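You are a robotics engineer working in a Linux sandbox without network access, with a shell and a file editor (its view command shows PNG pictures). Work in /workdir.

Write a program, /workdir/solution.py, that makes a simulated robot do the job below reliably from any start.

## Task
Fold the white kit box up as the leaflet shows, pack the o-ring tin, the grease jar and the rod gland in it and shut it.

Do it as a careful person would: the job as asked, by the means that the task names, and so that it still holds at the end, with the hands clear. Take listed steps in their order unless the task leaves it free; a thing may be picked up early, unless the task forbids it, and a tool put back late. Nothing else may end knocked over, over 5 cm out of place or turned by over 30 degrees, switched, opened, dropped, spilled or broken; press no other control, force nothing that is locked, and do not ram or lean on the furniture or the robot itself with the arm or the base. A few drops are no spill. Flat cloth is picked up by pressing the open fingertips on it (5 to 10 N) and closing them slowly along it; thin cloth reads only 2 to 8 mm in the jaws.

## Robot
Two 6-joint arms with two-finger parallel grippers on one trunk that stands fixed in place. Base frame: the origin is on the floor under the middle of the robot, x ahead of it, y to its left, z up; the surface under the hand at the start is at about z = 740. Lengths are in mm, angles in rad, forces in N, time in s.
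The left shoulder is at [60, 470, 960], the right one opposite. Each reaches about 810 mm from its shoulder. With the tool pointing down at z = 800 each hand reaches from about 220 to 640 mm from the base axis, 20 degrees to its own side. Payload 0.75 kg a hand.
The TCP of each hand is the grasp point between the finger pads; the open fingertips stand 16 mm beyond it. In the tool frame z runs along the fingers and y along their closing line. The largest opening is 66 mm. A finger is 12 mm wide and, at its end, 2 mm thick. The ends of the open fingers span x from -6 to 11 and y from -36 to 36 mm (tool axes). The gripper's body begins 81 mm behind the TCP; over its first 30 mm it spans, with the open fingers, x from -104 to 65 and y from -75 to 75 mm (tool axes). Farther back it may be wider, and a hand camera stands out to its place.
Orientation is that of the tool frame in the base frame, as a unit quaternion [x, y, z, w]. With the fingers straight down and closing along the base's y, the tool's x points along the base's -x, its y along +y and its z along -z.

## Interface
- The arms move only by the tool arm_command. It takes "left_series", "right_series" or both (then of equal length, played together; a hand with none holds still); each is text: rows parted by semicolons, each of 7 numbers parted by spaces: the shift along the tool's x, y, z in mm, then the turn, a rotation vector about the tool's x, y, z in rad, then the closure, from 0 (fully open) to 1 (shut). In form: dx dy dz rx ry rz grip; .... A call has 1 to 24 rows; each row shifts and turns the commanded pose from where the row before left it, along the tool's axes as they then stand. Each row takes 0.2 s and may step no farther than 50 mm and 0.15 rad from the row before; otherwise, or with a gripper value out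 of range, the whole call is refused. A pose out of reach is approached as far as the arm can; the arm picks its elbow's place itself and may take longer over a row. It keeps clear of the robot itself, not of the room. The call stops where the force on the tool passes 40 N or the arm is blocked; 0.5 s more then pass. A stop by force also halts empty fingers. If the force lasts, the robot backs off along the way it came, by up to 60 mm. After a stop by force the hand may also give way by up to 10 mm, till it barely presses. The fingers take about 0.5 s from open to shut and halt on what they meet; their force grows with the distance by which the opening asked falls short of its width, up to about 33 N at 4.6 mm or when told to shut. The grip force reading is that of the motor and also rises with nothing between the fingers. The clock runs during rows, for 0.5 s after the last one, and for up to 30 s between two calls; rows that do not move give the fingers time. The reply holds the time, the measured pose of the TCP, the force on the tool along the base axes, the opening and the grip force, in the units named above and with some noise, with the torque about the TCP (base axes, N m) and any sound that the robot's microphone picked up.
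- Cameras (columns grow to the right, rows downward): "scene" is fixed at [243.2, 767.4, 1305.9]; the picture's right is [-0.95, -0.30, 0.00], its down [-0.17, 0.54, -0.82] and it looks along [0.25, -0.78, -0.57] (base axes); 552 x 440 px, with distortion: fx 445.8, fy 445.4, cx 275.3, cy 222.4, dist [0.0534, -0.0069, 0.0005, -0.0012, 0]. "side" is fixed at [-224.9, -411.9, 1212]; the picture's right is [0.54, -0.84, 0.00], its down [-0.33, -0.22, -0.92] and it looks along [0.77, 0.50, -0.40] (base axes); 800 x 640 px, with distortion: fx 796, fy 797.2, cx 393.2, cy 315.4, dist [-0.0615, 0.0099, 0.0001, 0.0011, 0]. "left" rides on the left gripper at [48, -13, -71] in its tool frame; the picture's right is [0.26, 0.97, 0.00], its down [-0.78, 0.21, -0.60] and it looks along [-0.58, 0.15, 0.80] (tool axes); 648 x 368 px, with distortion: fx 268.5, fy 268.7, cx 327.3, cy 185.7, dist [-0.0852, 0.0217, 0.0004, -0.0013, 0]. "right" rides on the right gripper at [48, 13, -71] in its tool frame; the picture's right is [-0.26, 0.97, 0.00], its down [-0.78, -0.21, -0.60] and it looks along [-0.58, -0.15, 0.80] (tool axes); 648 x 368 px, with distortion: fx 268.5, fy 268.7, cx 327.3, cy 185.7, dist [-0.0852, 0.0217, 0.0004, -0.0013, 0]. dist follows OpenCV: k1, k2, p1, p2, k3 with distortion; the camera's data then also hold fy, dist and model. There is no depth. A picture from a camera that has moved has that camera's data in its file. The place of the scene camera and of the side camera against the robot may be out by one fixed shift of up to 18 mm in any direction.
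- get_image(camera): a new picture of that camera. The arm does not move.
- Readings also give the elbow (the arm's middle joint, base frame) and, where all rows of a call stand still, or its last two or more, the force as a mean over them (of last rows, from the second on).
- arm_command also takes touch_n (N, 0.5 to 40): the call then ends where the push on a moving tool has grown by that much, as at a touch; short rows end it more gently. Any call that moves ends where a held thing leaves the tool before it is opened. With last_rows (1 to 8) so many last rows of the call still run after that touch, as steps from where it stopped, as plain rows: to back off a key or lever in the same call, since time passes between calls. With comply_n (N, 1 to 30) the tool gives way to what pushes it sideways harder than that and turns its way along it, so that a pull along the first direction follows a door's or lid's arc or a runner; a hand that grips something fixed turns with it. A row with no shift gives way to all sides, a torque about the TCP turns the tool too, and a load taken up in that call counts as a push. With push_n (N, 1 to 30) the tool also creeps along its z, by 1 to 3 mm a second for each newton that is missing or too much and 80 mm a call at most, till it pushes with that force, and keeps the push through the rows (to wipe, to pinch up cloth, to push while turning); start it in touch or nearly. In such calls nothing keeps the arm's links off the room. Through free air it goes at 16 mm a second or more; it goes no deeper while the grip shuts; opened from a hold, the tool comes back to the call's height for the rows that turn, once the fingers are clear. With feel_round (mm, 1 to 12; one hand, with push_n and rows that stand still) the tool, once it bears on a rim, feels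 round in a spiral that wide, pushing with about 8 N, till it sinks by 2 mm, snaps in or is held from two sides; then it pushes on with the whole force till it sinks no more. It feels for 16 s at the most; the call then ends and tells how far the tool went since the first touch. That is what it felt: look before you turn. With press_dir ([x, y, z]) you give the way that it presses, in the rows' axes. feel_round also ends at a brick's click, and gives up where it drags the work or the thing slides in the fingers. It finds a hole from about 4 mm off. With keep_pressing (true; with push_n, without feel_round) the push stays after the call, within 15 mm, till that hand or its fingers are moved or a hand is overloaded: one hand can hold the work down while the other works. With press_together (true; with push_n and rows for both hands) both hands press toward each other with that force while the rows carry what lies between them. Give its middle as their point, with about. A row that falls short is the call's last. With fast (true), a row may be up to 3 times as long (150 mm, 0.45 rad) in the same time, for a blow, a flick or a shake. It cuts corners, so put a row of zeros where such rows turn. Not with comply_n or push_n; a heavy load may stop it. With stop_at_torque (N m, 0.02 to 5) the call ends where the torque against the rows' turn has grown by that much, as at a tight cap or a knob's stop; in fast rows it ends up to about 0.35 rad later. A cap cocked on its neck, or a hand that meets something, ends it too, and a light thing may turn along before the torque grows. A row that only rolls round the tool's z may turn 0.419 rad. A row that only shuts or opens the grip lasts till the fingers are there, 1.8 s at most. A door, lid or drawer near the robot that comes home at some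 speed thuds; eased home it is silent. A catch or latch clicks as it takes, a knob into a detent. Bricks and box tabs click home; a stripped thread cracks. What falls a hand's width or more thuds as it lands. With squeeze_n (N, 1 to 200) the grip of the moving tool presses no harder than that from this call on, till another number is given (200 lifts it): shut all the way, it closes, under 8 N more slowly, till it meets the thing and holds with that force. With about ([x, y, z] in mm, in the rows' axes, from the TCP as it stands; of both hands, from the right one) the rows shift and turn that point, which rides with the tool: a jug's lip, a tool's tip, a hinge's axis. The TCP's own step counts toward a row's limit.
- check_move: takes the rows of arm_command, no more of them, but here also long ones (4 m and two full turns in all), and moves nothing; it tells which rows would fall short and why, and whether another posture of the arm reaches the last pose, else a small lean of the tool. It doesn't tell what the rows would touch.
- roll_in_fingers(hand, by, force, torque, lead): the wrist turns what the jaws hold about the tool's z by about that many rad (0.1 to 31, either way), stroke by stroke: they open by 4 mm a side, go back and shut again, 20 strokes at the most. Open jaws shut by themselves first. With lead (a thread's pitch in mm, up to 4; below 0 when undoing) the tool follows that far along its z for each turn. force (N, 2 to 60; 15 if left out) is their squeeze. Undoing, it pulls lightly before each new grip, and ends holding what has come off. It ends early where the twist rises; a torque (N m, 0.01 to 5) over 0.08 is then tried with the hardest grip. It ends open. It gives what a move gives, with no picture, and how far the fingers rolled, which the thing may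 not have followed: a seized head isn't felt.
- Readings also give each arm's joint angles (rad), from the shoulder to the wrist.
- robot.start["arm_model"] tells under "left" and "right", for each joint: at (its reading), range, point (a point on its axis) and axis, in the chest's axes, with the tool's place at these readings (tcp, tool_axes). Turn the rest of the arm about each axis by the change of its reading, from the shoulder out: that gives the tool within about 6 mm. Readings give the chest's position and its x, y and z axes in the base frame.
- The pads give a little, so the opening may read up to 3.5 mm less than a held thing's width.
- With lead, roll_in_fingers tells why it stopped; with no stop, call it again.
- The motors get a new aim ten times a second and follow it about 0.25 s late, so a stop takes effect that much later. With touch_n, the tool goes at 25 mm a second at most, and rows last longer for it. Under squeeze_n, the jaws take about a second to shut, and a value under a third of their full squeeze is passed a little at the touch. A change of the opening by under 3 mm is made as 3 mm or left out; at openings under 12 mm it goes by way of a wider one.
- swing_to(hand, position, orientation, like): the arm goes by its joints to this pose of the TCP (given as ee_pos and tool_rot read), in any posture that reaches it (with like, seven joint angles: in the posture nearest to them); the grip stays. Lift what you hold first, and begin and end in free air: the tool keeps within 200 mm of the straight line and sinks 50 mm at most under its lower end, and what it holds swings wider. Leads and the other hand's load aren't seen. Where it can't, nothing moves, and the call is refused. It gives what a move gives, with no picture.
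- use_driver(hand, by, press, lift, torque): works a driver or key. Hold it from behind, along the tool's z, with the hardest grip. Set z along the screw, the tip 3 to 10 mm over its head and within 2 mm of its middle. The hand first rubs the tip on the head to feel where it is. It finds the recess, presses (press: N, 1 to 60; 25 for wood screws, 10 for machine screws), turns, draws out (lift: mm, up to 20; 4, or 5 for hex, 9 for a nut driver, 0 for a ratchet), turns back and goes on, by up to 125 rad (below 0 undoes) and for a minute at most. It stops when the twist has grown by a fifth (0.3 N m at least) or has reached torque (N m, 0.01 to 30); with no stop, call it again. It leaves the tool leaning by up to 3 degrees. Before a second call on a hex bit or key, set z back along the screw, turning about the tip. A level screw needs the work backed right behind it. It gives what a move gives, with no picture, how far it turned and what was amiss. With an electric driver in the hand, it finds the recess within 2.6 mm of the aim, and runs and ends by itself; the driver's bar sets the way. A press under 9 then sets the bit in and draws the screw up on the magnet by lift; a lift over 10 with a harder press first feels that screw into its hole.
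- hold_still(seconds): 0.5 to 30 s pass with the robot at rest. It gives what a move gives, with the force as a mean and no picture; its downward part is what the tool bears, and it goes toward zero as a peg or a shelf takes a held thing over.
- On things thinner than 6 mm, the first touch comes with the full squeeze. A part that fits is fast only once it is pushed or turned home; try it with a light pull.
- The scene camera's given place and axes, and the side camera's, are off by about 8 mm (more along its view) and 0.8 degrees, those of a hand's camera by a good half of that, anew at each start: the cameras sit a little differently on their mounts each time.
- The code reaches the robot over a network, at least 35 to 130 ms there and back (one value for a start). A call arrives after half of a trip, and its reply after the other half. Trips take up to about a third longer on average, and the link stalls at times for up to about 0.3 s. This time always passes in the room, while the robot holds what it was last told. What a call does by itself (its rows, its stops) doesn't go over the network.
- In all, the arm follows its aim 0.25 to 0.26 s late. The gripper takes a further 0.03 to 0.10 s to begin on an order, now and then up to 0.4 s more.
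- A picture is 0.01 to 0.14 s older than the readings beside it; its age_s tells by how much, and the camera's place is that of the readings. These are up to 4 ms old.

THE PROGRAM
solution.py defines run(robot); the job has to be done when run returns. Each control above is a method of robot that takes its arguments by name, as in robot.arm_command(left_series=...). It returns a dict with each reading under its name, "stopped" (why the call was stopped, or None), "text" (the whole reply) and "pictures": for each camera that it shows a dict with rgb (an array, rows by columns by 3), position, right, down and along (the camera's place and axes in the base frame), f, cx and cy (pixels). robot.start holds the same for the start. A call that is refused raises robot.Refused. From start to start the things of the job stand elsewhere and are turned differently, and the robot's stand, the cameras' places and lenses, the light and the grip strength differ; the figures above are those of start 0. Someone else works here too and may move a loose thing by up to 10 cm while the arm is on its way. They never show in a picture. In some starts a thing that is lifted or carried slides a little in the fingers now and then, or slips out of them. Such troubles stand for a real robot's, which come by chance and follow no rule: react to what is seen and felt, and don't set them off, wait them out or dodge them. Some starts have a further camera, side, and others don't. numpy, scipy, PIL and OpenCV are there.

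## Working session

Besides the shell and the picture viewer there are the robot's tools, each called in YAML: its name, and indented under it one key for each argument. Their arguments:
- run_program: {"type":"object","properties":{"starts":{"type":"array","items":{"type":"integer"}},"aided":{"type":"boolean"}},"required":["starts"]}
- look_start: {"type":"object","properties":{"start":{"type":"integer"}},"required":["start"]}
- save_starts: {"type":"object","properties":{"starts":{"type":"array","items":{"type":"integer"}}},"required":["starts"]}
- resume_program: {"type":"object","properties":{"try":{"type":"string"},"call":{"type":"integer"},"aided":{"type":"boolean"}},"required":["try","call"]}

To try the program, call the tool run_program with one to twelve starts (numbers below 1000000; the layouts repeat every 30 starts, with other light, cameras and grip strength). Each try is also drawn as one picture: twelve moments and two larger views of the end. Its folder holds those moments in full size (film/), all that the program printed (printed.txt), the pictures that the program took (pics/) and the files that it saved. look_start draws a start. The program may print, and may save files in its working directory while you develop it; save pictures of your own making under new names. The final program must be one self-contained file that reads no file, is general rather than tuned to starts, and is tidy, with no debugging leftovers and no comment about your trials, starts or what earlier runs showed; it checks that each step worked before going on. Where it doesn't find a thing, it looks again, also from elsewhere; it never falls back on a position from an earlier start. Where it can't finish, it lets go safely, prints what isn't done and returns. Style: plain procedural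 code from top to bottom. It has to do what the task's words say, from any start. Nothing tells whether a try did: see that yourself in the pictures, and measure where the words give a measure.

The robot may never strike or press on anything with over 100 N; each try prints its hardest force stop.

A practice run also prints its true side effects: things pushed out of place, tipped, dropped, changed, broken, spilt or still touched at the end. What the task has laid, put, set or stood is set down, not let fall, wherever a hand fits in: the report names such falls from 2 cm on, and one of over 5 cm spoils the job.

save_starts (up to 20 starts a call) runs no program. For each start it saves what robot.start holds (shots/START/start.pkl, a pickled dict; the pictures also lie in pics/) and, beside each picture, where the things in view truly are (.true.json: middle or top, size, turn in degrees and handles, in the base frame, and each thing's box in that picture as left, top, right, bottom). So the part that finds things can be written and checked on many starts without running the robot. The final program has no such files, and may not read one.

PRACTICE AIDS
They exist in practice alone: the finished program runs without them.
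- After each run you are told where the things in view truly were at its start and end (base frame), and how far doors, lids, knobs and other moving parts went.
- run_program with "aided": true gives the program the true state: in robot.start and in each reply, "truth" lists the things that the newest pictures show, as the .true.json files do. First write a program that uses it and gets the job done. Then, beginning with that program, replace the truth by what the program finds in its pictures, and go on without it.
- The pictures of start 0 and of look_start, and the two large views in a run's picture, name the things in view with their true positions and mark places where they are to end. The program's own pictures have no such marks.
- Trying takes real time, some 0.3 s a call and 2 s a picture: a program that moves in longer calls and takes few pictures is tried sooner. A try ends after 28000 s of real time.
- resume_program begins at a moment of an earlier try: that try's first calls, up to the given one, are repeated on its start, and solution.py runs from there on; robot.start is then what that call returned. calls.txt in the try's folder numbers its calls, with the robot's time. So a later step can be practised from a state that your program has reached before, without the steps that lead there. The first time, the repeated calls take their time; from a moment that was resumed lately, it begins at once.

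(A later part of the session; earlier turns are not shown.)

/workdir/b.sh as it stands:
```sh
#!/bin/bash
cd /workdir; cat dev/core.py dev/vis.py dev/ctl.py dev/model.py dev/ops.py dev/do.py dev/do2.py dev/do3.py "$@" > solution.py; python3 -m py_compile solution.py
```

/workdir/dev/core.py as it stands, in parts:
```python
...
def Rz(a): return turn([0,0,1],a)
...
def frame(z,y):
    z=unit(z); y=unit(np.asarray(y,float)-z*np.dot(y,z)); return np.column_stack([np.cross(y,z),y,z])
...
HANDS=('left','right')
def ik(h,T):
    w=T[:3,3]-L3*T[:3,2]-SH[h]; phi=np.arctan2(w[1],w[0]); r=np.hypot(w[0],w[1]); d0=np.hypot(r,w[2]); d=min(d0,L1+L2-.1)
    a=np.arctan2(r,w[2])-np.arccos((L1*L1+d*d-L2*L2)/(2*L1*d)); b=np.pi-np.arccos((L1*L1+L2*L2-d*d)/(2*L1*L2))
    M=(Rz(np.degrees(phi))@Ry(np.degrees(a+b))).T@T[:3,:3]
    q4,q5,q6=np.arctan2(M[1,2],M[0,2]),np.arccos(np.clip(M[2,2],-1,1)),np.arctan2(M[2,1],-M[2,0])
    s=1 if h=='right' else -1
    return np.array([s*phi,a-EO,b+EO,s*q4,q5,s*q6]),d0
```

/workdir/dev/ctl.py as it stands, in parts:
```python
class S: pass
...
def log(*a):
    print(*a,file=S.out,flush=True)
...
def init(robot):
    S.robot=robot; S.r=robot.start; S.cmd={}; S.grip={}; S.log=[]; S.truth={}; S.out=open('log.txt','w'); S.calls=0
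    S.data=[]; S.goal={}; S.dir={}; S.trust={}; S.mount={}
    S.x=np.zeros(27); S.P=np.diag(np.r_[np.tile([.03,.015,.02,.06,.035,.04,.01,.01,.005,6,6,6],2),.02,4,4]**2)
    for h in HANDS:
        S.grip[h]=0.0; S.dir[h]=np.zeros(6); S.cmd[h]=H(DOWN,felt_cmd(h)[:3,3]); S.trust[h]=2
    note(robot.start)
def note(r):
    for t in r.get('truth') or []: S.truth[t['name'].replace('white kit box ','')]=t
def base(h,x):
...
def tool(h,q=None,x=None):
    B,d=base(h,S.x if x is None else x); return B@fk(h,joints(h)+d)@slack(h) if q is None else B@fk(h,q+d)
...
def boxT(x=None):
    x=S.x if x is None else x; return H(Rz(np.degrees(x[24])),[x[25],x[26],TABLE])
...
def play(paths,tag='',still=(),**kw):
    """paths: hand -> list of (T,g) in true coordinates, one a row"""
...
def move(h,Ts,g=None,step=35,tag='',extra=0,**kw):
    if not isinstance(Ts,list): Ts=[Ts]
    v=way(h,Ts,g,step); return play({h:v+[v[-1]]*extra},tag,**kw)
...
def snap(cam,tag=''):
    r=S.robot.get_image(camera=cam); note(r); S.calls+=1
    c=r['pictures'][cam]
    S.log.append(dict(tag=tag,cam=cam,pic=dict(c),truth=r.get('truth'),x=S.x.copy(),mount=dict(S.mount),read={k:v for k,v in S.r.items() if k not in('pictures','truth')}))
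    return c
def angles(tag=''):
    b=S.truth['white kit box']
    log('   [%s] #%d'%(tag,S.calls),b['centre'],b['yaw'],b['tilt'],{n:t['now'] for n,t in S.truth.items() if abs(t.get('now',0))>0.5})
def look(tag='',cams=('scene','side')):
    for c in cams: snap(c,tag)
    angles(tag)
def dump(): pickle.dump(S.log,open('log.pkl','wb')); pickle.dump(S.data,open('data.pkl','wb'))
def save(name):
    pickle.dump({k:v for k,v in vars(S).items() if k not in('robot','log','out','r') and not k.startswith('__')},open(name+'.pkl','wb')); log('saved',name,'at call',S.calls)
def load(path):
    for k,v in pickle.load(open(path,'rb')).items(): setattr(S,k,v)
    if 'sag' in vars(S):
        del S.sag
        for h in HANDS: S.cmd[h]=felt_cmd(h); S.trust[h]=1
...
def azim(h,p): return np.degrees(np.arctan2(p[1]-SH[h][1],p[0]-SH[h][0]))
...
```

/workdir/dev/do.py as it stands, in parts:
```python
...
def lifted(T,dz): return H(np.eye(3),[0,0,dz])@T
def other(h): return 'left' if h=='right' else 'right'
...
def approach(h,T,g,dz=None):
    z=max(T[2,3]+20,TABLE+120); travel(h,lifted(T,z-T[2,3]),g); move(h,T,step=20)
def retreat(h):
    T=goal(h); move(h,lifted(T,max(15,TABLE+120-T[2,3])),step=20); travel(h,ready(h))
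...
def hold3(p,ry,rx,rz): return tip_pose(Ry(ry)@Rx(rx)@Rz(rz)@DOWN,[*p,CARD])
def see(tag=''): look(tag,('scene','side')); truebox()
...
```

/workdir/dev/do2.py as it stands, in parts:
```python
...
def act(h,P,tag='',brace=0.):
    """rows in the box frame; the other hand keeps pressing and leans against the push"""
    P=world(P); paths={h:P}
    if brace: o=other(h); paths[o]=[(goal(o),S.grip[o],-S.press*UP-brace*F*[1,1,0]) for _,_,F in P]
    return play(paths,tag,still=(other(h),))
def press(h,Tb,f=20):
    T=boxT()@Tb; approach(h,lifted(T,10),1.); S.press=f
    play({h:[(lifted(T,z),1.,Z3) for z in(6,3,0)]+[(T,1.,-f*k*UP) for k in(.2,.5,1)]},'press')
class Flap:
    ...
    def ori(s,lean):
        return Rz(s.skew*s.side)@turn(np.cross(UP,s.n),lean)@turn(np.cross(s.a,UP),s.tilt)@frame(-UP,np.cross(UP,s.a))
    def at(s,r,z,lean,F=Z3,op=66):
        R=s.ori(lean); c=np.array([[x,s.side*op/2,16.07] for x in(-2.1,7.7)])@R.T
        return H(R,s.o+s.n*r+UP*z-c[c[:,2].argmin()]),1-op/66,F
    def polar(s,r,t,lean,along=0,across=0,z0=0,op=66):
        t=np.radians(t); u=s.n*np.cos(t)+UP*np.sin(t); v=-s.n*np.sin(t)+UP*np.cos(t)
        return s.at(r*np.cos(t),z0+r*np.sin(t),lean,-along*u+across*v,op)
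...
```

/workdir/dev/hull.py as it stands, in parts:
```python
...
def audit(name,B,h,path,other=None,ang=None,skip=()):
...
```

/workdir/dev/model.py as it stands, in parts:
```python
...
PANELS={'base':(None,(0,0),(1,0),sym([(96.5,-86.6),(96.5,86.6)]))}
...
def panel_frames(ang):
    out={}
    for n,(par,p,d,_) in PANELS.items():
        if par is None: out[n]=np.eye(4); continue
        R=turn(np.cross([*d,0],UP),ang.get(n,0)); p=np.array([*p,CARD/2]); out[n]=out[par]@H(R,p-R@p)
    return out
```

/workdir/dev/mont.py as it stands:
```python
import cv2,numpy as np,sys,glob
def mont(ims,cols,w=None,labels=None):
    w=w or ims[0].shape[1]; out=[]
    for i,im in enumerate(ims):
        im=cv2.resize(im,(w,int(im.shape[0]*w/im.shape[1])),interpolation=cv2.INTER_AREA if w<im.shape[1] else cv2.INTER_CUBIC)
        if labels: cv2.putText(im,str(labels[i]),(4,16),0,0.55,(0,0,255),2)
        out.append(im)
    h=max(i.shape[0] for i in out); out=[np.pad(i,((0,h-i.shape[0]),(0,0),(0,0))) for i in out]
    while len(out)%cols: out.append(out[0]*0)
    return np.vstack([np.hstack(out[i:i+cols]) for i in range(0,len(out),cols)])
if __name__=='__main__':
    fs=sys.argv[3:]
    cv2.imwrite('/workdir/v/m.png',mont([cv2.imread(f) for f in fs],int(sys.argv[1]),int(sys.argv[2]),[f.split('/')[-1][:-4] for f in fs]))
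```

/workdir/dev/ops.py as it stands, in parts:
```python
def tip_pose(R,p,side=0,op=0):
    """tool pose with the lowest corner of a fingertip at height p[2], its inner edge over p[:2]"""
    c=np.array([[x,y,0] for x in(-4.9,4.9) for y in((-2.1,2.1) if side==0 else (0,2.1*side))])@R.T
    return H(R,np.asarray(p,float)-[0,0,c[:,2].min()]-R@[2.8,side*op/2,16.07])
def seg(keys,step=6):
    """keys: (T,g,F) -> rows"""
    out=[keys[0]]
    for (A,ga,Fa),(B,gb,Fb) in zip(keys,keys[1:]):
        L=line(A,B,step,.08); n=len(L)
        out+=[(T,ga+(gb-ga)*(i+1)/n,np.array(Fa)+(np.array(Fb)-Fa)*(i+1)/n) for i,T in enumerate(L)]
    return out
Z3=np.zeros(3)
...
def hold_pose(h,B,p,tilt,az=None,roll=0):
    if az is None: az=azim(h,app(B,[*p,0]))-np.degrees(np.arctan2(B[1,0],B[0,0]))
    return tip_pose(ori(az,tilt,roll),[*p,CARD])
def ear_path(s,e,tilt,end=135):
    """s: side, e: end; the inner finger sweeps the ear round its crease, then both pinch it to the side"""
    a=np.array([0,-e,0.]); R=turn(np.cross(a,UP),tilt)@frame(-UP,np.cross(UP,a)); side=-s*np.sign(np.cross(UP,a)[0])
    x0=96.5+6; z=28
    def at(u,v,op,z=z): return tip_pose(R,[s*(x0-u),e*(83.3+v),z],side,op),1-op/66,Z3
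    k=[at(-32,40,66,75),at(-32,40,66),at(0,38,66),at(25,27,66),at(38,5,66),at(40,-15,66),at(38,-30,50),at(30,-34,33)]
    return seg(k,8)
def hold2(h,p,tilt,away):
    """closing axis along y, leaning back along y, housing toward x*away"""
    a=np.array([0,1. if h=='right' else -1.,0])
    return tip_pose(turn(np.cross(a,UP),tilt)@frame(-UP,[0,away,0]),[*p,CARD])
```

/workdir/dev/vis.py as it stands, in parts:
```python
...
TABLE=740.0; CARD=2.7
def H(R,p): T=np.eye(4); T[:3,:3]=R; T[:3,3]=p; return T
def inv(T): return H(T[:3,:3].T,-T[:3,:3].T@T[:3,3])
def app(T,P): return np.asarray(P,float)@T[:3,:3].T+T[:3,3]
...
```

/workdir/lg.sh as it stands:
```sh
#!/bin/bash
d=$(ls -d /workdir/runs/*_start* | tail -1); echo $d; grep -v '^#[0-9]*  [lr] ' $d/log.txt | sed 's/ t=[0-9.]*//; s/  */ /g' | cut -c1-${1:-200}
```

View /workdir/v/m.png

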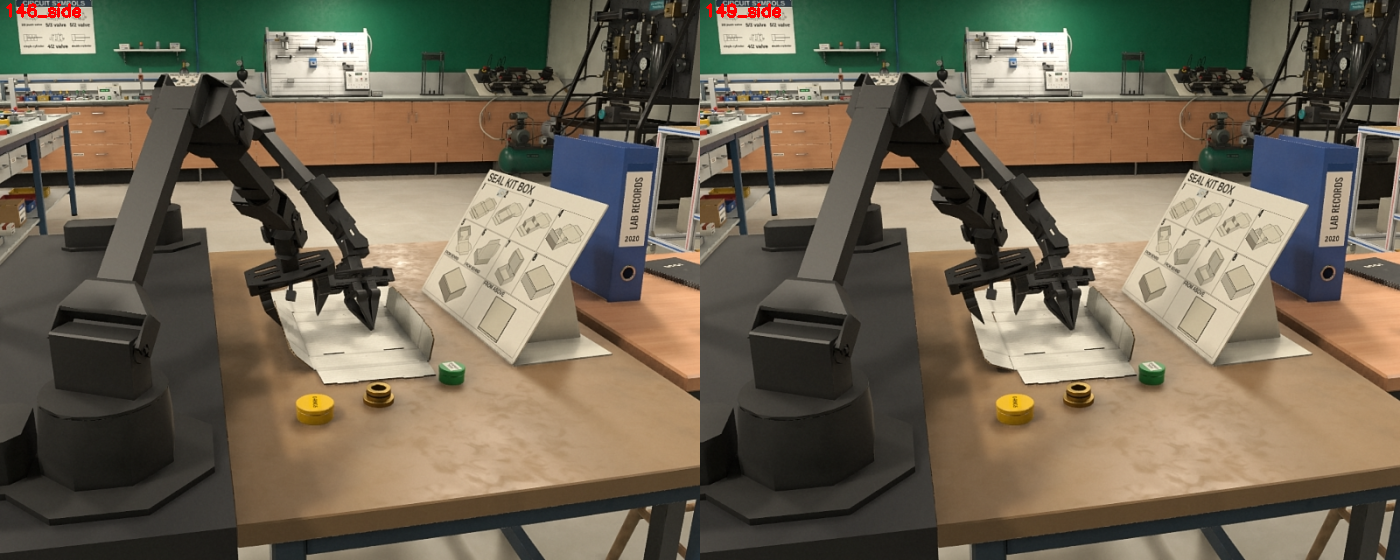

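```bash
cd /workdir; cat > dev/do3.py <<'E'
def wait(t): S.r=S.robot.hold_still(seconds=t); S.calls+=1
def tipin(h,f):
    op=S.r[h+'_opening']; p=app(inv(boxT())@tool(h),[[x,f.side*op/2,16.07] for x in(-2.1,7.7)]); p=p[p[:,2].argmin()]-f.o
    return p@f.n,p[2]
def probe(h,f,name,tag):
    snap('side'); r,z=tipin(h,f); b=S.truth['white kit box']
    log('   *',tag,'tip r %.1f z %.1f R %.1f ang %.1f'%(r,z,np.hypot(r,z),np.degrees(np.arctan2(z,r))),'flap',S.truth[name]['now'],b['centre'],b['yaw'],b['tilt'])
def pick(h,f,push=6,lift=2.5,top=48):
    w=f.w; L=8; approach(h,boxT()@f.at(w+9,12,L)[0],0.)
    act(h,[f.at(w+9,z,L) for z in(8,4,1,0)]+[f.at(w+9,0,L,-k*UP) for k in(2,4)]+[f.at(w+x,0,L,-4*UP-3*f.n) for x in(7,4,2,0)]+[f.at(w,0,L,-3*UP-k*f.n) for k in(6,8,8)],'edge',.3)
    w,z=tipin(h,f)
    act(h,[f.polar(w,0,L,push,k,z) for k in(-2,0)]+[f.polar(w,t,L,push,lift*min(1,t/15),z) for t in np.r_[3,np.linspace(8,top,8)]],'lift',.3); wait(2)
    r,z=tipin(h,f); log('   picked w %.1f R %.1f ang %.1f'%(w,np.hypot(r,z),np.degrees(np.arctan2(z,r))))
    act(h,seg([f.polar(w,top,L,push/2),f.at(w+10,w*.6,L),f.at(w+10,12,12)],10),'off',.3)
def fold(h,f,name,end=138,force=5,op=30):
    w=f.w; r=w*.72
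    k=[f.at(w+10,12,12),f.at(w+6,3,12),f.at(w*.88,3,12),f.at(w*.75,w*.3,12,-2*f.n),f.at(w*.4,w*.5,12,-3*f.n,(op+66)/2)]
    k+=[f.polar(r,t,12+max(0,t-90)*.2,0,force*t/end,2.7,op) for t in np.linspace(90,end,4)]
    act(h,seg(k),'fold',.3); wait(5); probe(h,f,name,'held')
    act(h,seg([k[-1],f.at(0,w*.8,15,Z3,op),f.at(18,w*.8,10,Z3,op+10),f.at(18,w+25,5,Z3,op+10)],12),'leave',.3)
def crease(h,f,name,Th,**k):
    press(other(h),Th,16); pick(h,f); fold(h,f,name,**k); retreat(h); retreat(other(h)); see('creased')
def ear(s,e):
    h='left' if e>0 else 'right'; press(other(h),hold2(other(h),(-s*10,-e*25),20,-s),12)
    P=ear_path(s,e,30 if s>0 else 15); approach(h,boxT()@P[0][0],0.); k=len(P)*2//3
    act(h,P[:k],'sweep',.3); look('swept',('side',h)); act(h,P[k:],'pinch',.3); wait(4); look('held',('side',h))
    act(h,[(P[-1][0],0.,Z3)]*3); retreat(h); retreat(other(h)); see('ear')
E
cat > dev/e14.py <<'E'
def run(robot):
    init(robot)
    try:
        load('/workdir/runs/018_start26/sides.pkl'); see(); h='right'; f=Flap((-96.5,-20),(-1,0),(0,1),20,53)
        press('left',hold3((35,10),-10,-36,115),16); approach(h,boxT()@f.at(63,12,12)[0],0.); fold(h,f,'left side'); retreat(h); retreat(other(h)); see('creased'); save('sides')
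        ear(-1,-1); save('near')
    finally: dump()
E
./b.sh dev/e14.py
```

```text
(no output)
```

resume_program:
  try: "018_start26"
  call: 126
  aided: true

```text
start 26: the program ran to its end; ended at 328 s after 36 calls; force stops 3, the hardest at 40 N; side effects: none; picture: runs/019_start26/film.png
truly, at the start (base frame, mm): white kit box middle [388.0, 42.0, 741.0], turned -6.0 degrees; o-ring tin middle [306.0, -241.0, 751.0], turned -98.0 degrees; white kit box inside top [388.0, 44.0, 743.0], turned -6.0 degrees; grease jar middle [536.0, -163.0, 752.0], turned 99.0 degrees; rod gland middle [406.0, -210.0, 751.0], turned -26.0 degrees; white kit box left side middle [265.0, 54.0, 741.0], turned to 0.0 degrees (shut 90.0, open 0.0); white kit box back wall middle [399.0, 155.0, 741.0], turned to -0.0 degrees (shut 90.0, open 0.0); white kit box front wall middle [377.0, -70.0, 741.0], turned to -0.0 degrees (shut 90.0, open 0.0); white kit box left back ear middle [276.0, 166.0, 741.0], turned to 0.0 degrees (shut 90.0, open 0.0); white kit box left front ear middle [255.0, -58.0, 741.0], turned to -0.0 degrees (shut 90.0, open 0.0); white kit box wall top middle [374.0, -100.0, 741.0], turned to -0.0 degrees (shut 90.0, open 0.0); white kit box right side middle [511.0, 30.0, 741.0], turned to 0.0 degrees (shut 90.0, open 0.0); white kit box inner wall middle [371.0, -129.0, 741.0], turned to -0.0 degrees (shut 90.0, open 0.0); white kit box right back ear middle [521.0, 142.0, 741.0], turned to 0.0 degrees (shut 90.0, open 0.0); white kit box right front ear middle [499.0, -82.0, 741.0], turned to -0.0 degrees (shut 90.0, open 0.0); white kit box lid middle [410.0, 263.0, 741.0], turned to 0.0 degrees (shut 90.0, open 0.0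)
truly, at the end (base frame, mm): white kit box middle [411.0, 19.0, 747.0], turned 22.0 degrees; o-ring tin middle [306.0, -241.0, 751.0], turned -98.0 degrees; white kit box inside top [411.0, 21.0, 749.0], turned 22.0 degrees; grease jar middle [542.0, -171.0, 752.0], turned 92.0 degrees; rod gland middle [406.0, -210.0, 751.0], turned -26.0 degrees; white kit box lid flap middle [288.0, 319.0, 742.0], turned to 0.0 degrees (shut 90.0, open 0.0); white kit box left front ear middle [360.0, -122.0, 779.0], turned to -0.6 degrees (shut 90.0, open 0.0); white kit box lid middle [328.0, 224.0, 741.0], turned to 1.3 degrees (shut 90.0, open 0.0); white kit box right lid wing middle [431.0, 269.0, 742.0], turned to 1.4 degrees (shut 90.0, open 0.0); white kit box inner wall middle [477.0, -140.0, 761.0], turned to 1.4 degrees (shut 90.0, open 0.0); white kit box left lid wing middle [222.0, 184.0, 742.0], turned to 1.3 degrees (shut 90.0, open 0.0); white kit box wall top middle [466.0, -113.0, 757.0], turned to 1.5 degrees (shut 90.0, open 0.0); white kit box front wall middle [454.0, -86.0, 754.0], turned to 1.8 degrees (shut 90.0, open 0.0); white kit box left side middle [317.0, -18.0, 774.0], turned to 79.8 degrees (shut 90.0, open 0.0); white kit box right back ear middle [462.0, 163.0, 767.0], turned to -0.4 degrees (shut 90.0, open 0.0); white kit box back wall middle [369.0, 124.0, 742.0], turned to 1.7 degrees (shut 90.0, open 0.0)
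truly, parts that move: white kit box left side turns from 90 (shut) to 0 (open) degrees: 0 at the start, 0 to 137.1 on the way, 79.8 at the end; white kit box back wall turns from 90 (shut) to 0 (open) degrees: -0 at the start, -0 to 2 on the way, 1.7 at the end; white kit box front wall turns from 90 (shut) to 0 (open) degrees: -0 at the start, -7 to 1.8 on the way, 1.8 at the end; white kit box left back ear turns from 90 (shut) to 0 (open) degrees: 0 at the start, -4.9 to 0.1 on the way, -0.1 at the end; white kit box left front ear turns from 90 (shut) to 0 (open) degrees: -0 at the start, -5 to 17.3 on the way, -0.6 at the end; white kit box wall top turns from 90 (shut) to 0 (open) degrees: -0 at the start, -0 to 3.7 on the way, 1.5 at the end; white kit box right side turns from 90 (shut) to 0 (open) degrees: 0 at the start, 0 to 80.6 on the way, 79.4 at the end; white kit box inner wall turns from 90 (shut) to 0 (open) degrees: -0 at the start, -0.1 to 2 on the way, 1.4 at the end
```

```bash
cd /workdir; ./lg.sh;  python3 dev/mont.py 3 560 $(ls runs/019_start26/pics/*.png | tail -6)
```

```text
/workdir/runs/019_start26
 [] #128 [426.0, 58.0, 742.0] -1.0 0 {'left side': 19.5, 'right side': 80.5}
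#131 press l box [33.5 20.4 16.9] err [ 1.7 -1.1 -0. ] F [5.5, -2.7, 21.2] op 0.0 d 460
#134 fold r box [-62.6 -16.4 50.3] err [-1.7 1.3 0. ] F [-0.2, 8.5, 8.2] op 30.2 d 500
#134 fold l box [33.3 23.5 17.1] err [1.4 2. 0.2] F [11.0, -9.7, 10.4] op 0.0 d 460
 * held tip r -26.9 z 27.3 R 38.3 ang 134.6 flap 137.1 [426.0, 61.0, 741.0] 0.0 0
#137 leave r box [-96. -17.1 98.2] err [ 0.2 -0.1 0.8] F [-2.8, -2.1, -7.9] op 39.8 d 516
#137 leave l box [32.2 24.1 17. ] err [0.3 2.6 0.1] F [-0.8, -1.3, 15.4] op 0.0 d 460
 [creased] #143 [424.0, 62.0, 741.0] -1.0 0 {'left side': 137.1, 'left back ear': -0.8, 'left front ear': -0.8, 'right side': 80.4}
saved sides at call 143
#146 press l box [13.2 31.6 18. ] err [ 0.4 1.1 -0.5] F [1.3, 1.2, 19.6] op 0.0 d 485
#149 sweep r box [-108.2 -104.4 43.9] err [-4.2 -3.7 -1.6] F [-16.9, -23.7, 7.7] op 64.5 d 460
#149 sweep l box [15.8 35.1 19.3] err [3. 4.6 0.8] F [0.0, 3.1, 12.5] op 0.0 d 485
 [swept] #151 [428.0, 65.0, 743.0] 0.0 1 {'left side': 116.3, 'back wall': 1.3, 'front wall': -5.0, 'left back ear': -0.9, 'left front ear': 12.5, 'wall top': 2.9, 'right side': 80.4, 'inner wall': 1.
 >> ['stopped in row 4 (right hand): the force on the tool passed its limit at 40 N (the readings are from after the stop); the commanded pose is now the measured one']
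#152 stopped r box [-100.2 -93.4 44.1] err [-11.2 -42.7 -1.4] F [7.1, 12.2, 3.8] op 65.3 d 510
#152 stopped l box [24. 45.1 19.8] err [11.2 14.6 1.3] F [1.5, 1.9, 2.1] op 0.3 d 485
#152 pinch r box [-100.2 -93.4 44.1] err [0. 0. 0.] F [7.1, 12.2, 3.8] op 65.3 d 474
#152 pinch l box [24. 45.1 19.8] err [0. 0. 0.] F [1.5, 1.9, 2.1] op 0.3 d 486
 [held] #155 [437.0, 75.0, 743.0] 0.0 1 {'left side': 116.3, 'back wall': 1.2, 'front wall': -4.9, 'left back ear': -1.2, 'left front ear': 12.3, 'wall top': 2.8, 'right side': 80.4, 'inner wall': 1.1
 >> ['stopped in row 4 (right hand): the force on the tool passed its limit at 40 N (the readings are from after the stop); the commanded pose is now the measured one']
#157 stopped r box [-91.1 -64. 58.2] err [ -2.1 -13.3 -61.8] F [5.3, 7.2, 0.9] op 65.8 d 518
 [ear] #162 [411.0, 19.0, 747.0] 22.0 3 {'left side': 79.8, 'back wall': 1.7, 'front wall': 1.8, 'left back ear': -1.2, 'left front ear': -0.6, 'wall top': 1.5, 'right side': 80.4, 'inner wall': 1.4, 
saved near at call 162
```

View /workdir/v/m.png

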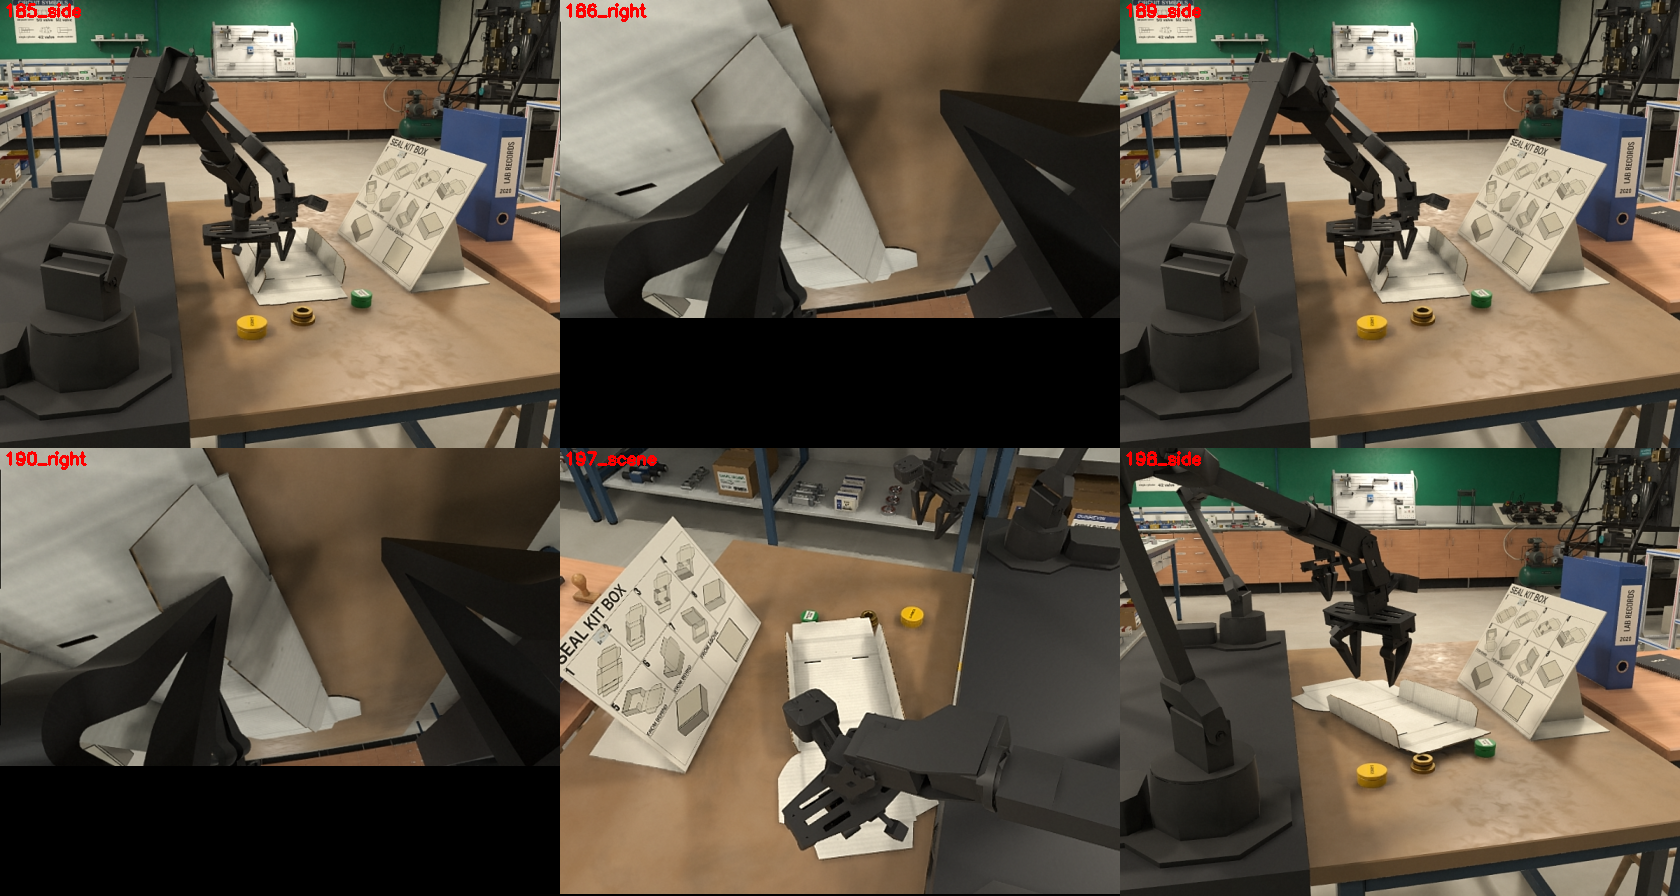

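```bash
cd /workdir; cat >> dev/do3.py <<'E'
def ear_pose(s,e,t,flip,side=86,tilt=10,r=38,depth=9):
    n=('right' if s>0 else 'left'); m=n+(' back ear' if e>0 else ' front ear')
    z=Rz(s*e*tilt)@[-s,0,0]; R=frame(z,UP*flip)
    return panel_frames({n+' side':side,m:t})[m]@H(R,np.array([s*(147.5-depth),e*(83.3+r),CARD/2])-R@[2.8,0,0])
E
cat > dev/aud2.py <<'E'
for f in('core','vis','ctl','model','hull','ops','do','do2','do3'): exec(open(f'dev/{f}.py').read())
N=H(np.eye(3),[355,0,740]); A={'right side':80,'left side':80}
for s in(1,-1):
  for e in(1,-1):
    h,o=('left','right') if e>0 else('right','left'); Th=hold_pose(o,N,(0,-170 if e>0 else 200),10); n=('right' if s>0 else 'left')
    for tilt in(0,12):
      for flip in(1,-1):
        P=[(ear_pose(s,e,t,flip,tilt=tilt),.5 if t==0 else .96) for t in np.linspace(0,142,15)]
        audit('ear %d %d t%d f%d'%(s,e,tilt,flip),N,h,P,(Th,1),A,(n+' back ear',n+' front ear'))
    audit('  hold',N,o,[(Th,1)],None,A,('lid','inner wall'))
print(ear_pose(1,-1,0,1))
E
python3 dev/aud2.py
```

```text
ear 1 1 t0 f1      l d 568 q2  56 q5  64.. 74 q4    3 q6 -176.. 172 | plate 140 leaf 117 table  86 hand  41 box  11
ear 1 1 t0 f-1     l d 567 q2  56 q5  65.. 74 q4    3 q6  -50..  98 | plate 178 leaf 117 table  86 hand  80 box   9
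ear 1 1 t12 f1     l d 576 q2  58 q5  45.. 79 q4   14 q6 -176.. 169 | plate 115 leaf 113 table  79 hand  31 box  13
ear 1 1 t12 f-1    l d 575 q2  58 q5  46.. 79 q4   14 q6  -60.. 104 | plate 163 leaf 113 table  81 hand  65 box  12
  hold             r d 386 q2  29 q5  28.. 28 q4    0 q6    0..   0 | plate  89 leaf 207 table  61 hand 999 box  19
ear 1 -1 t0 f1     r d 567 q2  56 q5  65.. 74 q4    3 q6  -50..  98 | plate 178 leaf 117 table  86 hand 111 box   8
ear 1 -1 t0 f-1    r d 568 q2  56 q5  64.. 74 q4    3 q6 -176.. 172 | plate 140 leaf 117 table  86 hand  73 box  11
ear 1 -1 t12 f1    r d 575 q2  58 q5  46.. 79 q4   14 q6  -60.. 104 | plate 163 leaf 113 table  81 hand  97 box  12
ear 1 -1 t12 f-1   r d 576 q2  58 q5  45.. 79 q4   14 q6 -176.. 169 | plate 115 leaf 113 table  79 hand  60 box  13
  hold             l d 365 q2  27 q5  25.. 25 q4    0 q6    0..   0 | plate  90 leaf 205 table  61 hand 999 box  54
ear -1 1 t0 f1     l d 462 q2  35 q5  41.. 50 q4    5 q6 -165.. -23 | plate  25 leaf 272 table  86 hand  97 box   7
ear -1 1 t0 f-1    l d 467 q2  36 q5  41.. 51 q4    5 q6   14.. 156 | plate  25 leaf 247 table  86 hand  62 box  10
ear -1 1 t12 f1    l d 502 q2  42 q5  26.. 68 q4   13 q6 -168.. -35 | plate  17 leaf 253 table  81 hand  83 box  11
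ear -1 1 t12 f-1   l d 508 q2  43 q5  25.. 69 q4   13 q6   11.. 143 | plate  16 leaf 219 table  79 hand  47 box  12
  hold             r d 386 q2  29 q5  28.. 28 q4    0 q6    0..   0 | plate  89 leaf 207 table  61 hand 999 box  19
ear -1 -1 t0 f1    r d 467 q2  36 q5  41.. 51 q4    5 q6   14.. 156 | plate  25 leaf 247 table  86 hand  88 box  10
ear -1 -1 t0 f-1   r d 462 q2  35 q5  41.. 50 q4    5 q6 -165.. -23 | plate  25 leaf 272 table  86 hand 125 box   7
ear -1 -1 t12 f1   r d 508 q2  43 q5  25.. 69 q4   13 q6   11.. 143 | plate  16 leaf 219 table  79 hand  72 box  13
ear -1 -1 t12 f-1  r d 502 q2  42 q5  26.. 68 q4   13 q6 -168.. -35 | plate  17 leaf 253 table  81 hand 111 box  11
  hold             l d 365 q2  27 q5  25.. 25 q4    0 q6    0..   0 | plate  90 leaf 205 table  61 hand 999 box  54
[[  -0.    -1.    -0.1   99.5]
 [  -1.     0.     0.2 -118.5]
 [  -0.2    0.1   -1.    43.7]
 [   0.     0.     0.     1. ]]
```

```bash
cd /workdir; cat >> dev/do3.py <<'E'
def place(x,y,yaw,pr,pl):
    a=S.x[24:27].copy(); b=np.array([np.radians(yaw),x,y]); n=int(max(np.linalg.norm(b[1:]-a[1:])/10,abs(b[0]-a[0])*25))+3
    Bs=[H(Rz(np.degrees(v[0])),[*v[1:],TABLE]) for v in np.linspace(a,b,n)]; P={}
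    for h,p in(('right',pr),('left',pl)):
        for tilt in range(0,55,5):
            Ts=[tip_pose(ori(azim(h,app(B,[*p,0])),tilt),app(B,[*p,CARD])) for B in Bs]
            if max(ik(h,T)[1] for T in Ts)<500: break
        d=app(Bs[-1],[*p,0])-app(Bs[0],[*p,0]); F=-8*UP+3*d/(np.linalg.norm(d)+2)
        press(h,inv(Bs[0])@Ts[0],8); P[h]=[(T,1.,F) for T in Ts]+[(Ts[-1],1.,F),(Ts[-1],1.,-6*UP)]
    play(P,'drag')
    for h in HANDS: retreat(h)
    see('placed')
def ear(s,e,end=142):
    h='left' if e>0 else 'right'; o=other(h); press(o,hold_pose(o,boxT(),(0,-170 if e>0 else 200),10),12)
    at=lambda t,g:(ear_pose(s,e,t,-e,tilt=0),g,Z3); T=boxT()@at(0,.5)[0]
    approach(h,lifted(T,40),.4); move(h,T,step=12,tag='down'); act(h,[at(0,g) for g in(.7,1,1,1)],'grip'); look('gripped',('side',))
    act(h,[at(t,1.) for t in np.linspace(0,end,20)],'turn'); wait(4); look('held',('side',h))
    act(h,[at(t,1.) for t in np.linspace(end,83,9)],'back'); act(h,[at(83,.6)]*3,'open'); retreat(h); retreat(o); see('ear'); look('',('left','right'))
E
cat > dev/e15.py <<'E'
def run(robot):
    init(robot)
    try:
        load('/workdir/runs/019_start26/sides.pkl'); see(); place(350,28,0,(0,-140),(0,170)); save('placed')
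        for s in(1,-1):
            for e in(-1,1): ear(s,e)
        save('ears')
    finally: dump()
E
./b.sh dev/e15.py
```

```text
(no output)
```

resume_program:
  try: "019_start26"
  call: 143
  aided: true

```text
start 26: the program ran to its end; ended at 483 s after 105 calls; force stops 0; side effects: none; picture: runs/020_start26/film.png
truly, at the start (base frame, mm): white kit box middle [388.0, 42.0, 741.0], turned -6.0 degrees; o-ring tin middle [306.0, -241.0, 751.0], turned -98.0 degrees; white kit box inside top [388.0, 44.0, 743.0], turned -6.0 degrees; grease jar middle [536.0, -163.0, 752.0], turned 99.0 degrees; rod gland middle [406.0, -210.0, 751.0], turned -26.0 degrees; white kit box left side middle [265.0, 54.0, 741.0], turned to 0.0 degrees (shut 90.0, open 0.0); white kit box back wall middle [399.0, 155.0, 741.0], turned to -0.0 degrees (shut 90.0, open 0.0); white kit box front wall middle [377.0, -70.0, 741.0], turned to -0.0 degrees (shut 90.0, open 0.0); white kit box left back ear middle [276.0, 166.0, 741.0], turned to 0.0 degrees (shut 90.0, open 0.0); white kit box left front ear middle [255.0, -58.0, 741.0], turned to -0.0 degrees (shut 90.0, open 0.0); white kit box wall top middle [374.0, -100.0, 741.0], turned to -0.0 degrees (shut 90.0, open 0.0); white kit box right side middle [511.0, 30.0, 741.0], turned to 0.0 degrees (shut 90.0, open 0.0); white kit box inner wall middle [371.0, -129.0, 741.0], turned to -0.0 degrees (shut 90.0, open 0.0); white kit box right back ear middle [521.0, 142.0, 741.0], turned to 0.0 degrees (shut 90.0, open 0.0); white kit box right front ear middle [499.0, -82.0, 741.0], turned to -0.0 degrees (shut 90.0, open 0.0); white kit box lid middle [410.0, 263.0, 741.0], turned to 0.0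 degrees (shut 90.0, open 0.0)
truly, at the end (base frame, mm): white kit box middle [351.0, 30.0, 742.0], turned 0.0 degrees; o-ring tin middle [306.0, -241.0, 751.0], turned -98.0 degrees; white kit box inside top [351.0, 32.0, 743.0], turned 0.0 degrees; grease jar middle [537.0, -163.0, 752.0], turned 98.0 degrees; rod gland middle [406.0, -210.0, 751.0], turned -26.0 degrees; white kit box lid flap middle [352.0, 355.0, 742.0], turned to 0.1 degrees (shut 90.0, open 0.0); white kit box left lid wing middle [239.0, 255.0, 742.0], turned to 0.3 degrees (shut 90.0, open 0.0); white kit box lid middle [352.0, 251.0, 741.0], turned to 0.0 degrees (shut 90.0, open 0.0); white kit box inner wall middle [350.0, -143.0, 741.0], turned to 0.1 degrees (shut 90.0, open 0.0); white kit box wall top middle [351.0, -113.0, 742.0], turned to -0.1 degrees (shut 90.0, open 0.0); white kit box left front ear middle [278.0, -57.0, 773.0], turned to 82.0 degrees (shut 90.0, open 0.0); white kit box front wall middle [351.0, -83.0, 742.0], turned to -0.0 degrees (shut 90.0, open 0.0); white kit box right lid wing middle [464.0, 254.0, 742.0], turned to 0.4 degrees (shut 90.0, open 0.0); white kit box right front ear middle [422.0, -58.0, 772.0], turned to 81.6 degrees (shut 90.0, open 0.0); white kit box left back ear middle [279.0, 118.0, 773.0], turned to 81.6 degrees (shut 90.0, open 0.0); white kit box back wall middle [351.0, 143.0, 742.0], turned to -0.0 degrees (shut 90.0, open 0.0)
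truly, parts that move: white kit box left side turns from 90 (shut) to 0 (open) degrees: 0 at the start, 0 to 137.1 on the way, 80.1 at the end; white kit box back wall turns from 90 (shut) to 0 (open) degrees: -0 at the start, -2.8 to 0.1 on the way, -0 at the end; white kit box front wall turns from 90 (shut) to 0 (open) degrees: -0 at the start, -0.8 to 0.4 on the way, -0 at the end; white kit box left back ear turns from 90 (shut) to 0 (open) degrees: 0 at the start, -4.9 to 140.7 on the way, 81.6 at the end; white kit box left front ear turns from 90 (shut) to 0 (open) degrees: -0 at the start, -5 to 141.7 on the way, 82 at the end; white kit box wall top turns from 90 (shut) to 0 (open) degrees: -0 at the start, -0.4 to 0.4 on the way, -0.1 at the end; white kit box right side turns from 90 (shut) to 0 (open) degrees: 0 at the start, 0 to 86.4 on the way, 81.4 at the end; white kit box inner wall turns from 90 (shut) to 0 (open) degrees: -0 at the start, -0.1 to 0.8 on the way, 0.1 at the end
```

```bash
cd /workdir; ./lg.sh 260 | grep -vE 'press|\[ear\]|open|back [lr]'
```

```text
/workdir/runs/020_start26
 [] #145 [424.0, 62.0, 741.0] -1.0 0 {'left side': 137.1, 'left back ear': -0.8, 'left front ear': -0.8, 'right side': 80.4}
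#152 drag r box [ -72.8 -178.6 20.1] err [-1.8 -3.3 0.2] F [8.8, 8.6, 2.2] op 0.0 d 426
#152 drag l box [-75.7 136.4 17.5] err [-1.4 3.6 -1.2] F [10.1, -6.1, 0.5] op 0.0 d 397
 [placed] #158 [357.0, 31.0, 742.0] 0.0 0 {'left side': 137.1, 'left back ear': -0.8, 'left front ear': -0.8, 'right side': 80.4}
saved placed at call 158
#164 down r box [ 98.7 -118.9 42.3] err [-0.7 -0.4 -1. ] F [5.0, 5.0, 5.2] op 40.0 d 561
#165 grip r box [ 98.8 -119.2 40.6] err [-0.6 -0.7 -2.7] F [1.3, 0.1, 6.2] op 1.8 d 561
 [gripped] #166 [357.0, 31.0, 742.0] 0.0 0 {'left side': 137.1, 'left back ear': -0.8, 'left front ear': -0.8, 'right side': 86.3}
!! far right [434.8 -24.6 784.8] 591.8626306144891 [ 49.2 64.2 36. 2.1 82.3 101.1]
#167 turn r box [ 76.5 -54.5 43.8] err [-1.3 1.1 -0.9] F [-22.4, -25.1, 2.1] op 2.1 d 591
 [held] #170 [357.0, 31.0, 743.0] 0.0 0 {'left side': 137.1, 'back wall': -0.7, 'left back ear': -0.8, 'left front ear': -0.8, 'right side': 85.4, 'right front ear': 141.2, 'lid': 1.1}
!! far right [434.8 -24.6 784.8] 591.8626306144891 [ 49.2 64.2 36. 2.1 82.3 101.1]
 [] #180 [357.0, 32.0, 742.0] 0.0 0 {'left side': 137.1, 'left back ear': -0.8, 'left front ear': -0.8, 'right side': 85.4, 'right front ear': 81.8}
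#186 down l box [ 98.3 118.2 42.5] err [-1.1 -0.3 -0.8] F [3.7, -3.6, 3.9] op 40.0 d 517
#187 grip l box [ 98.8 118.7 40.4] err [-0.6 0.2 -2.8] F [6.1, -3.6, 5.2] op 1.8 d 517
 [gripped] #188 [356.0, 32.0, 742.0] 0.0 0 {'left side': 79.1, 'left back ear': -0.8, 'left front ear': -0.8, 'right side': 86.0, 'right back ear': 0.6, 'right front ear': 81.8}
#189 turn l box [77.2 54. 43.4] err [-0.6 -1.6 -1.4] F [-16.4, 15.4, 1.7] op 1.8 d 543
 [held] #192 [356.0, 32.0, 742.0] 0.0 0 {'left side': 79.1, 'back wall': -0.8, 'left back ear': -0.8, 'left front ear': -0.8, 'right side': 86.3, 'right back ear': 142.5, 'right front ear': 81.7}
 [] #202 [355.0, 30.0, 742.0] 0.0 0 {'left side': 79.1, 'left back ear': -0.8, 'left front ear': -0.7, 'right side': 86.3, 'right back ear': 142.5, 'right front ear': 81.7}
#209 down r box [ -98.8 -124.7 43.2] err [ 0.7 -0.6 -0.1] F [2.5, 3.9, 5.8] op 40.0 d 417
#210 grip r box [ -99.7 -125.2 42.2] err [-0.2 -1.1 -1.1] F [-0.3, -1.4, 3.7] op 1.8 d 417
 [gripped] #211 [355.0, 30.0, 742.0] 0.0 0 {'left side': 86.1, 'left back ear': -0.7, 'left front ear': 0.9, 'right side': 86.3, 'right back ear': 142.5, 'right front ear': 81.7}
#212 turn r box [-73.7 -47.9 46.6] err [0.7 3.2 1.6] F [-4.2, -10.5, 0.3] op 2.1 d 494
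 [held] #215 [354.0, 30.0, 744.0] 0.0 0 {'left side': 84.2, 'back wall': -2.8, 'left back ear': -0.7, 'left front ear': 141.7, 'right side': 86.3, 'right back ear': 82.7, 'right front ear': 81.7, 'lid': 2.7}
 [] #225 [353.0, 32.0, 742.0] 0.0 0 {'left side': 84.2, 'back wall': -0.7, 'left back ear': -0.7, 'left front ear': 82.1, 'right side': 86.3, 'right back ear': 82.7, 'right front ear': 81.7, 'lid': 0.6}
#232 down l box [-99. 126.4 43.6] err [0.5 2.3 0.4] F [1.9, -2.0, 5.3] op 40.0 d 360
#233 grip l box [-99.8 127. 41.5] err [-0.4 2.9 -1.7] F [1.4, -3.7, 3.0] op 1.8 d 360
 [gripped] #234 [353.0, 32.0, 742.0] 0.0 0 {'left side': 85.0, 'left back ear': -0.6, 'left front ear': 82.1, 'right side': 86.3, 'right back ear': 82.6, 'right front ear': 81.6}
#235 turn l box [-71.7 49.7 46.7] err [ 2.7 -1.4 1.7] F [-3.2, 9.2, 1.6] op 1.8 d 436
 [held] #238 [353.0, 32.0, 743.0] 0.0 0 {'left side': 85.2, 'back wall': -0.9, 'front wall': -0.8, 'left back ear': 140.7, 'left front ear': 82.1, 'right side': 81.4, 'inner wall': 0.8, 'right back ear': 82.6, 'right front ear': 81.6}
 [] #248 [351.0, 30.0, 742.0] 0.0 0 {'left side': 85.2, 'left back ear': 81.6, 'left front ear': 82.0, 'right side': 81.4, 'right back ear': 82.6, 'right front ear': 81.6}
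saved ears at call 248
```

```bash
cd /workdir; cat >> dev/do3.py <<'E'
def front():
    h='right'; f=Flap((0,-86.6),(0,-1),(1,0),12,112); w=f.w
    press('left',hold2('left',(0,40),30,1),16); pick(h,f,push=5,lift=1.3,top=45); look('picked',('side',))
    k=[f.at(w+10,12,12),f.at(w+4,5,12),f.at(w-12,5,12),f.at(w-20,25,12),f.at(70,45,12,-2*f.n),f.at(30,45,10,-3*f.n),f.at(0,45,6,-4*f.n)]
    act(h,seg(k,8),'stand',.3); wait(2); look('stood',('side',h))
    act(h,seg([k[-1],f.at(45,45,12),f.at(80,75,12),f.at(80,125,12),f.at(160,125,20),f.at(160,45,20)],15),'leave',.3); look('left',('side',h)); save('stood')
def roll():
    h='right'; f=Flap((0,-86.6),(0,-1),(1,0),12,112,0)
    def at(r,z,lean,op,F=Z3): R=f.ori(lean); return H(R,f.o+f.n*r+UP*z-R@[2.8,-f.side*op/2,16.07]),1-op/66,F
    k=[at(98,68,20,66),at(20,66,15,66,-2*f.n),at(-15,66,8,66,-4*f.n),at(-32,58,4,55,-3*f.n-4*UP)]
    act(h,seg(k,8),'over',.3); look('over',('side',h))
    k=[k[-1],at(-36,46,2,42,-6*UP),at(-34,34,0,38,-5*UP),at(-26,25,0,30,-4*UP)]
    act(h,seg(k,4),'down',.3); look('down',('side',h))
    k=[k[-1],at(-16,20,0,19),at(-7,18,0,7),at(-3.5,18,0,0)]
    act(h,seg(k,3)+[k[-1]]*3,'pinch'); wait(2); look('pinched',('side',h))
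    act(h,[at(-16,18,0,25)]*3,'open'); retreat(h); retreat('left'); see('rolled'); look('',HANDS)
E
cat > dev/e16.py <<'E'
def run(robot):
    init(robot)
    try:
        load('/workdir/runs/020_start26/ears.pkl'); see(); front(); roll(); save('front')
    finally: dump()
E
python3 - <<'E'
s=open('/workdir/dev/ctl.py').read()
s=s.replace("""    log('   [%s] #%d'%(tag,S.calls),b['centre'],b['yaw'],b['tilt'],{n:t['now'] for n,t in S.truth.items() if abs(t.get('now',0))>0.5})""",
"""    log('   [%s] #%d'%(tag,S.calls),b['centre'],b['yaw'],b['tilt'],' '.join('%s=%.0f'%(''.join(w[0] for w in n.split()),S.truth[n]['now']) for n in PANELS if n in S.fresh and abs(S.truth[n].get('now',0))>1.5)); S.fresh=set()""")
s=s.replace("for t in r.get('truth') or []: S.truth[t['name'].replace('white kit box ','')]=t","for t in r.get('truth') or []: n=t['name'].replace('white kit box ',''); S.truth[n]=t; S.fresh.add(n)")
s=s.replace("S.data=[];","S.data=[]; S.fresh=set();")
open('/workdir/dev/ctl.py','w').write(s)
E
./b.sh dev/e16.py
```

```text
(no output)
```

resume_program:
  try: "020_start26"
  call: 248
  aided: true

```text
start 26: the program ran to its end; ended at 548 s after 39 calls; force stops 0; side effects: none; picture: runs/021_start26/film.png
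truly, at the start (base frame, mm): white kit box middle [388.0, 42.0, 741.0], turned -6.0 degrees; o-ring tin middle [306.0, -241.0, 751.0], turned -98.0 degrees; white kit box inside top [388.0, 44.0, 743.0], turned -6.0 degrees; grease jar middle [536.0, -163.0, 752.0], turned 99.0 degrees; rod gland middle [406.0, -210.0, 751.0], turned -26.0 degrees; white kit box left side middle [265.0, 54.0, 741.0], turned to 0.0 degrees (shut 90.0, open 0.0); white kit box back wall middle [399.0, 155.0, 741.0], turned to -0.0 degrees (shut 90.0, open 0.0); white kit box front wall middle [377.0, -70.0, 741.0], turned to -0.0 degrees (shut 90.0, open 0.0); white kit box left back ear middle [276.0, 166.0, 741.0], turned to 0.0 degrees (shut 90.0, open 0.0); white kit box left front ear middle [255.0, -58.0, 741.0], turned to -0.0 degrees (shut 90.0, open 0.0); white kit box wall top middle [374.0, -100.0, 741.0], turned to -0.0 degrees (shut 90.0, open 0.0); white kit box right side middle [511.0, 30.0, 741.0], turned to 0.0 degrees (shut 90.0, open 0.0); white kit box inner wall middle [371.0, -129.0, 741.0], turned to -0.0 degrees (shut 90.0, open 0.0); white kit box right back ear middle [521.0, 142.0, 741.0], turned to 0.0 degrees (shut 90.0, open 0.0); white kit box right front ear middle [499.0, -82.0, 741.0], turned to -0.0 degrees (shut 90.0, open 0.0); white kit box lid middle [410.0, 263.0, 741.0], turned to 0.0 degrees (shut 90.0, open 0.0)
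truly, at the end (base frame, mm): white kit box middle [350.0, 34.0, 742.0], turned 0.0 degrees; o-ring tin middle [306.0, -241.0, 751.0], turned -98.0 degrees; white kit box inside top [350.0, 35.0, 743.0], turned 0.0 degrees; grease jar middle [537.0, -163.0, 752.0], turned 98.0 degrees; rod gland middle [406.0, -210.0, 751.0], turned -26.0 degrees; white kit box lid flap middle [349.0, 358.0, 742.0], turned to 0.1 degrees (shut 90.0, open 0.0); white kit box lid middle [349.0, 255.0, 741.0], turned to 0.0 degrees (shut 90.0, open 0.0); white kit box left lid wing middle [237.0, 258.0, 742.0], turned to 0.3 degrees (shut 90.0, open 0.0); white kit box inner wall middle [350.0, -139.0, 742.0], turned to 0.1 degrees (shut 90.0, open 0.0); white kit box wall top middle [350.0, -110.0, 742.0], turned to -0.0 degrees (shut 90.0, open 0.0); white kit box right lid wing middle [462.0, 258.0, 742.0], turned to 0.4 degrees (shut 90.0, open 0.0); white kit box left front ear middle [277.0, -54.0, 773.0], turned to 82.0 degrees (shut 90.0, open 0.0); white kit box front wall middle [350.0, -80.0, 742.0], turned to 0.2 degrees (shut 90.0, open 0.0); white kit box right front ear middle [422.0, -54.0, 772.0], turned to 81.6 degrees (shut 90.0, open 0.0); white kit box left back ear middle [277.0, 121.0, 773.0], turned to 81.5 degrees (shut 90.0, open 0.0); white kit box back wall middle [350.0, 147.0, 742.0], turned to -0.0 degrees (shut 90.0, open 0.0)
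truly, parts that move: white kit box left side turns from 90 (shut) to 0 (open) degrees: 0 at the start, 0 to 86.1 on the way, 80.1 at the end; white kit box back wall turns from 90 (shut) to 0 (open) degrees: -0 at the start, -2.8 to 0.1 on the way, -0 at the end; white kit box front wall turns from 90 (shut) to 0 (open) degrees: -0 at the start, -0.8 to 0.4 on the way, 0.2 at the end; white kit box left back ear turns from 90 (shut) to 0 (open) degrees: 0 at the start, -0.8 to 140.7 on the way, 81.5 at the end; white kit box left front ear turns from 90 (shut) to 0 (open) degrees: -0 at the start, -0.8 to 141.7 on the way, 82 at the end; white kit box wall top turns from 90 (shut) to 0 (open) degrees: -0 at the start, -0.4 to 0.4 on the way, -0 at the end; white kit box right side turns from 90 (shut) to 0 (open) degrees: 0 at the start, 0 to 86.4 on the way, 81.3 at the end; white kit box inner wall turns from 90 (shut) to 0 (open) degrees: -0 at the start, -0.1 to 0.8 on the way, 0.1 at the end
```

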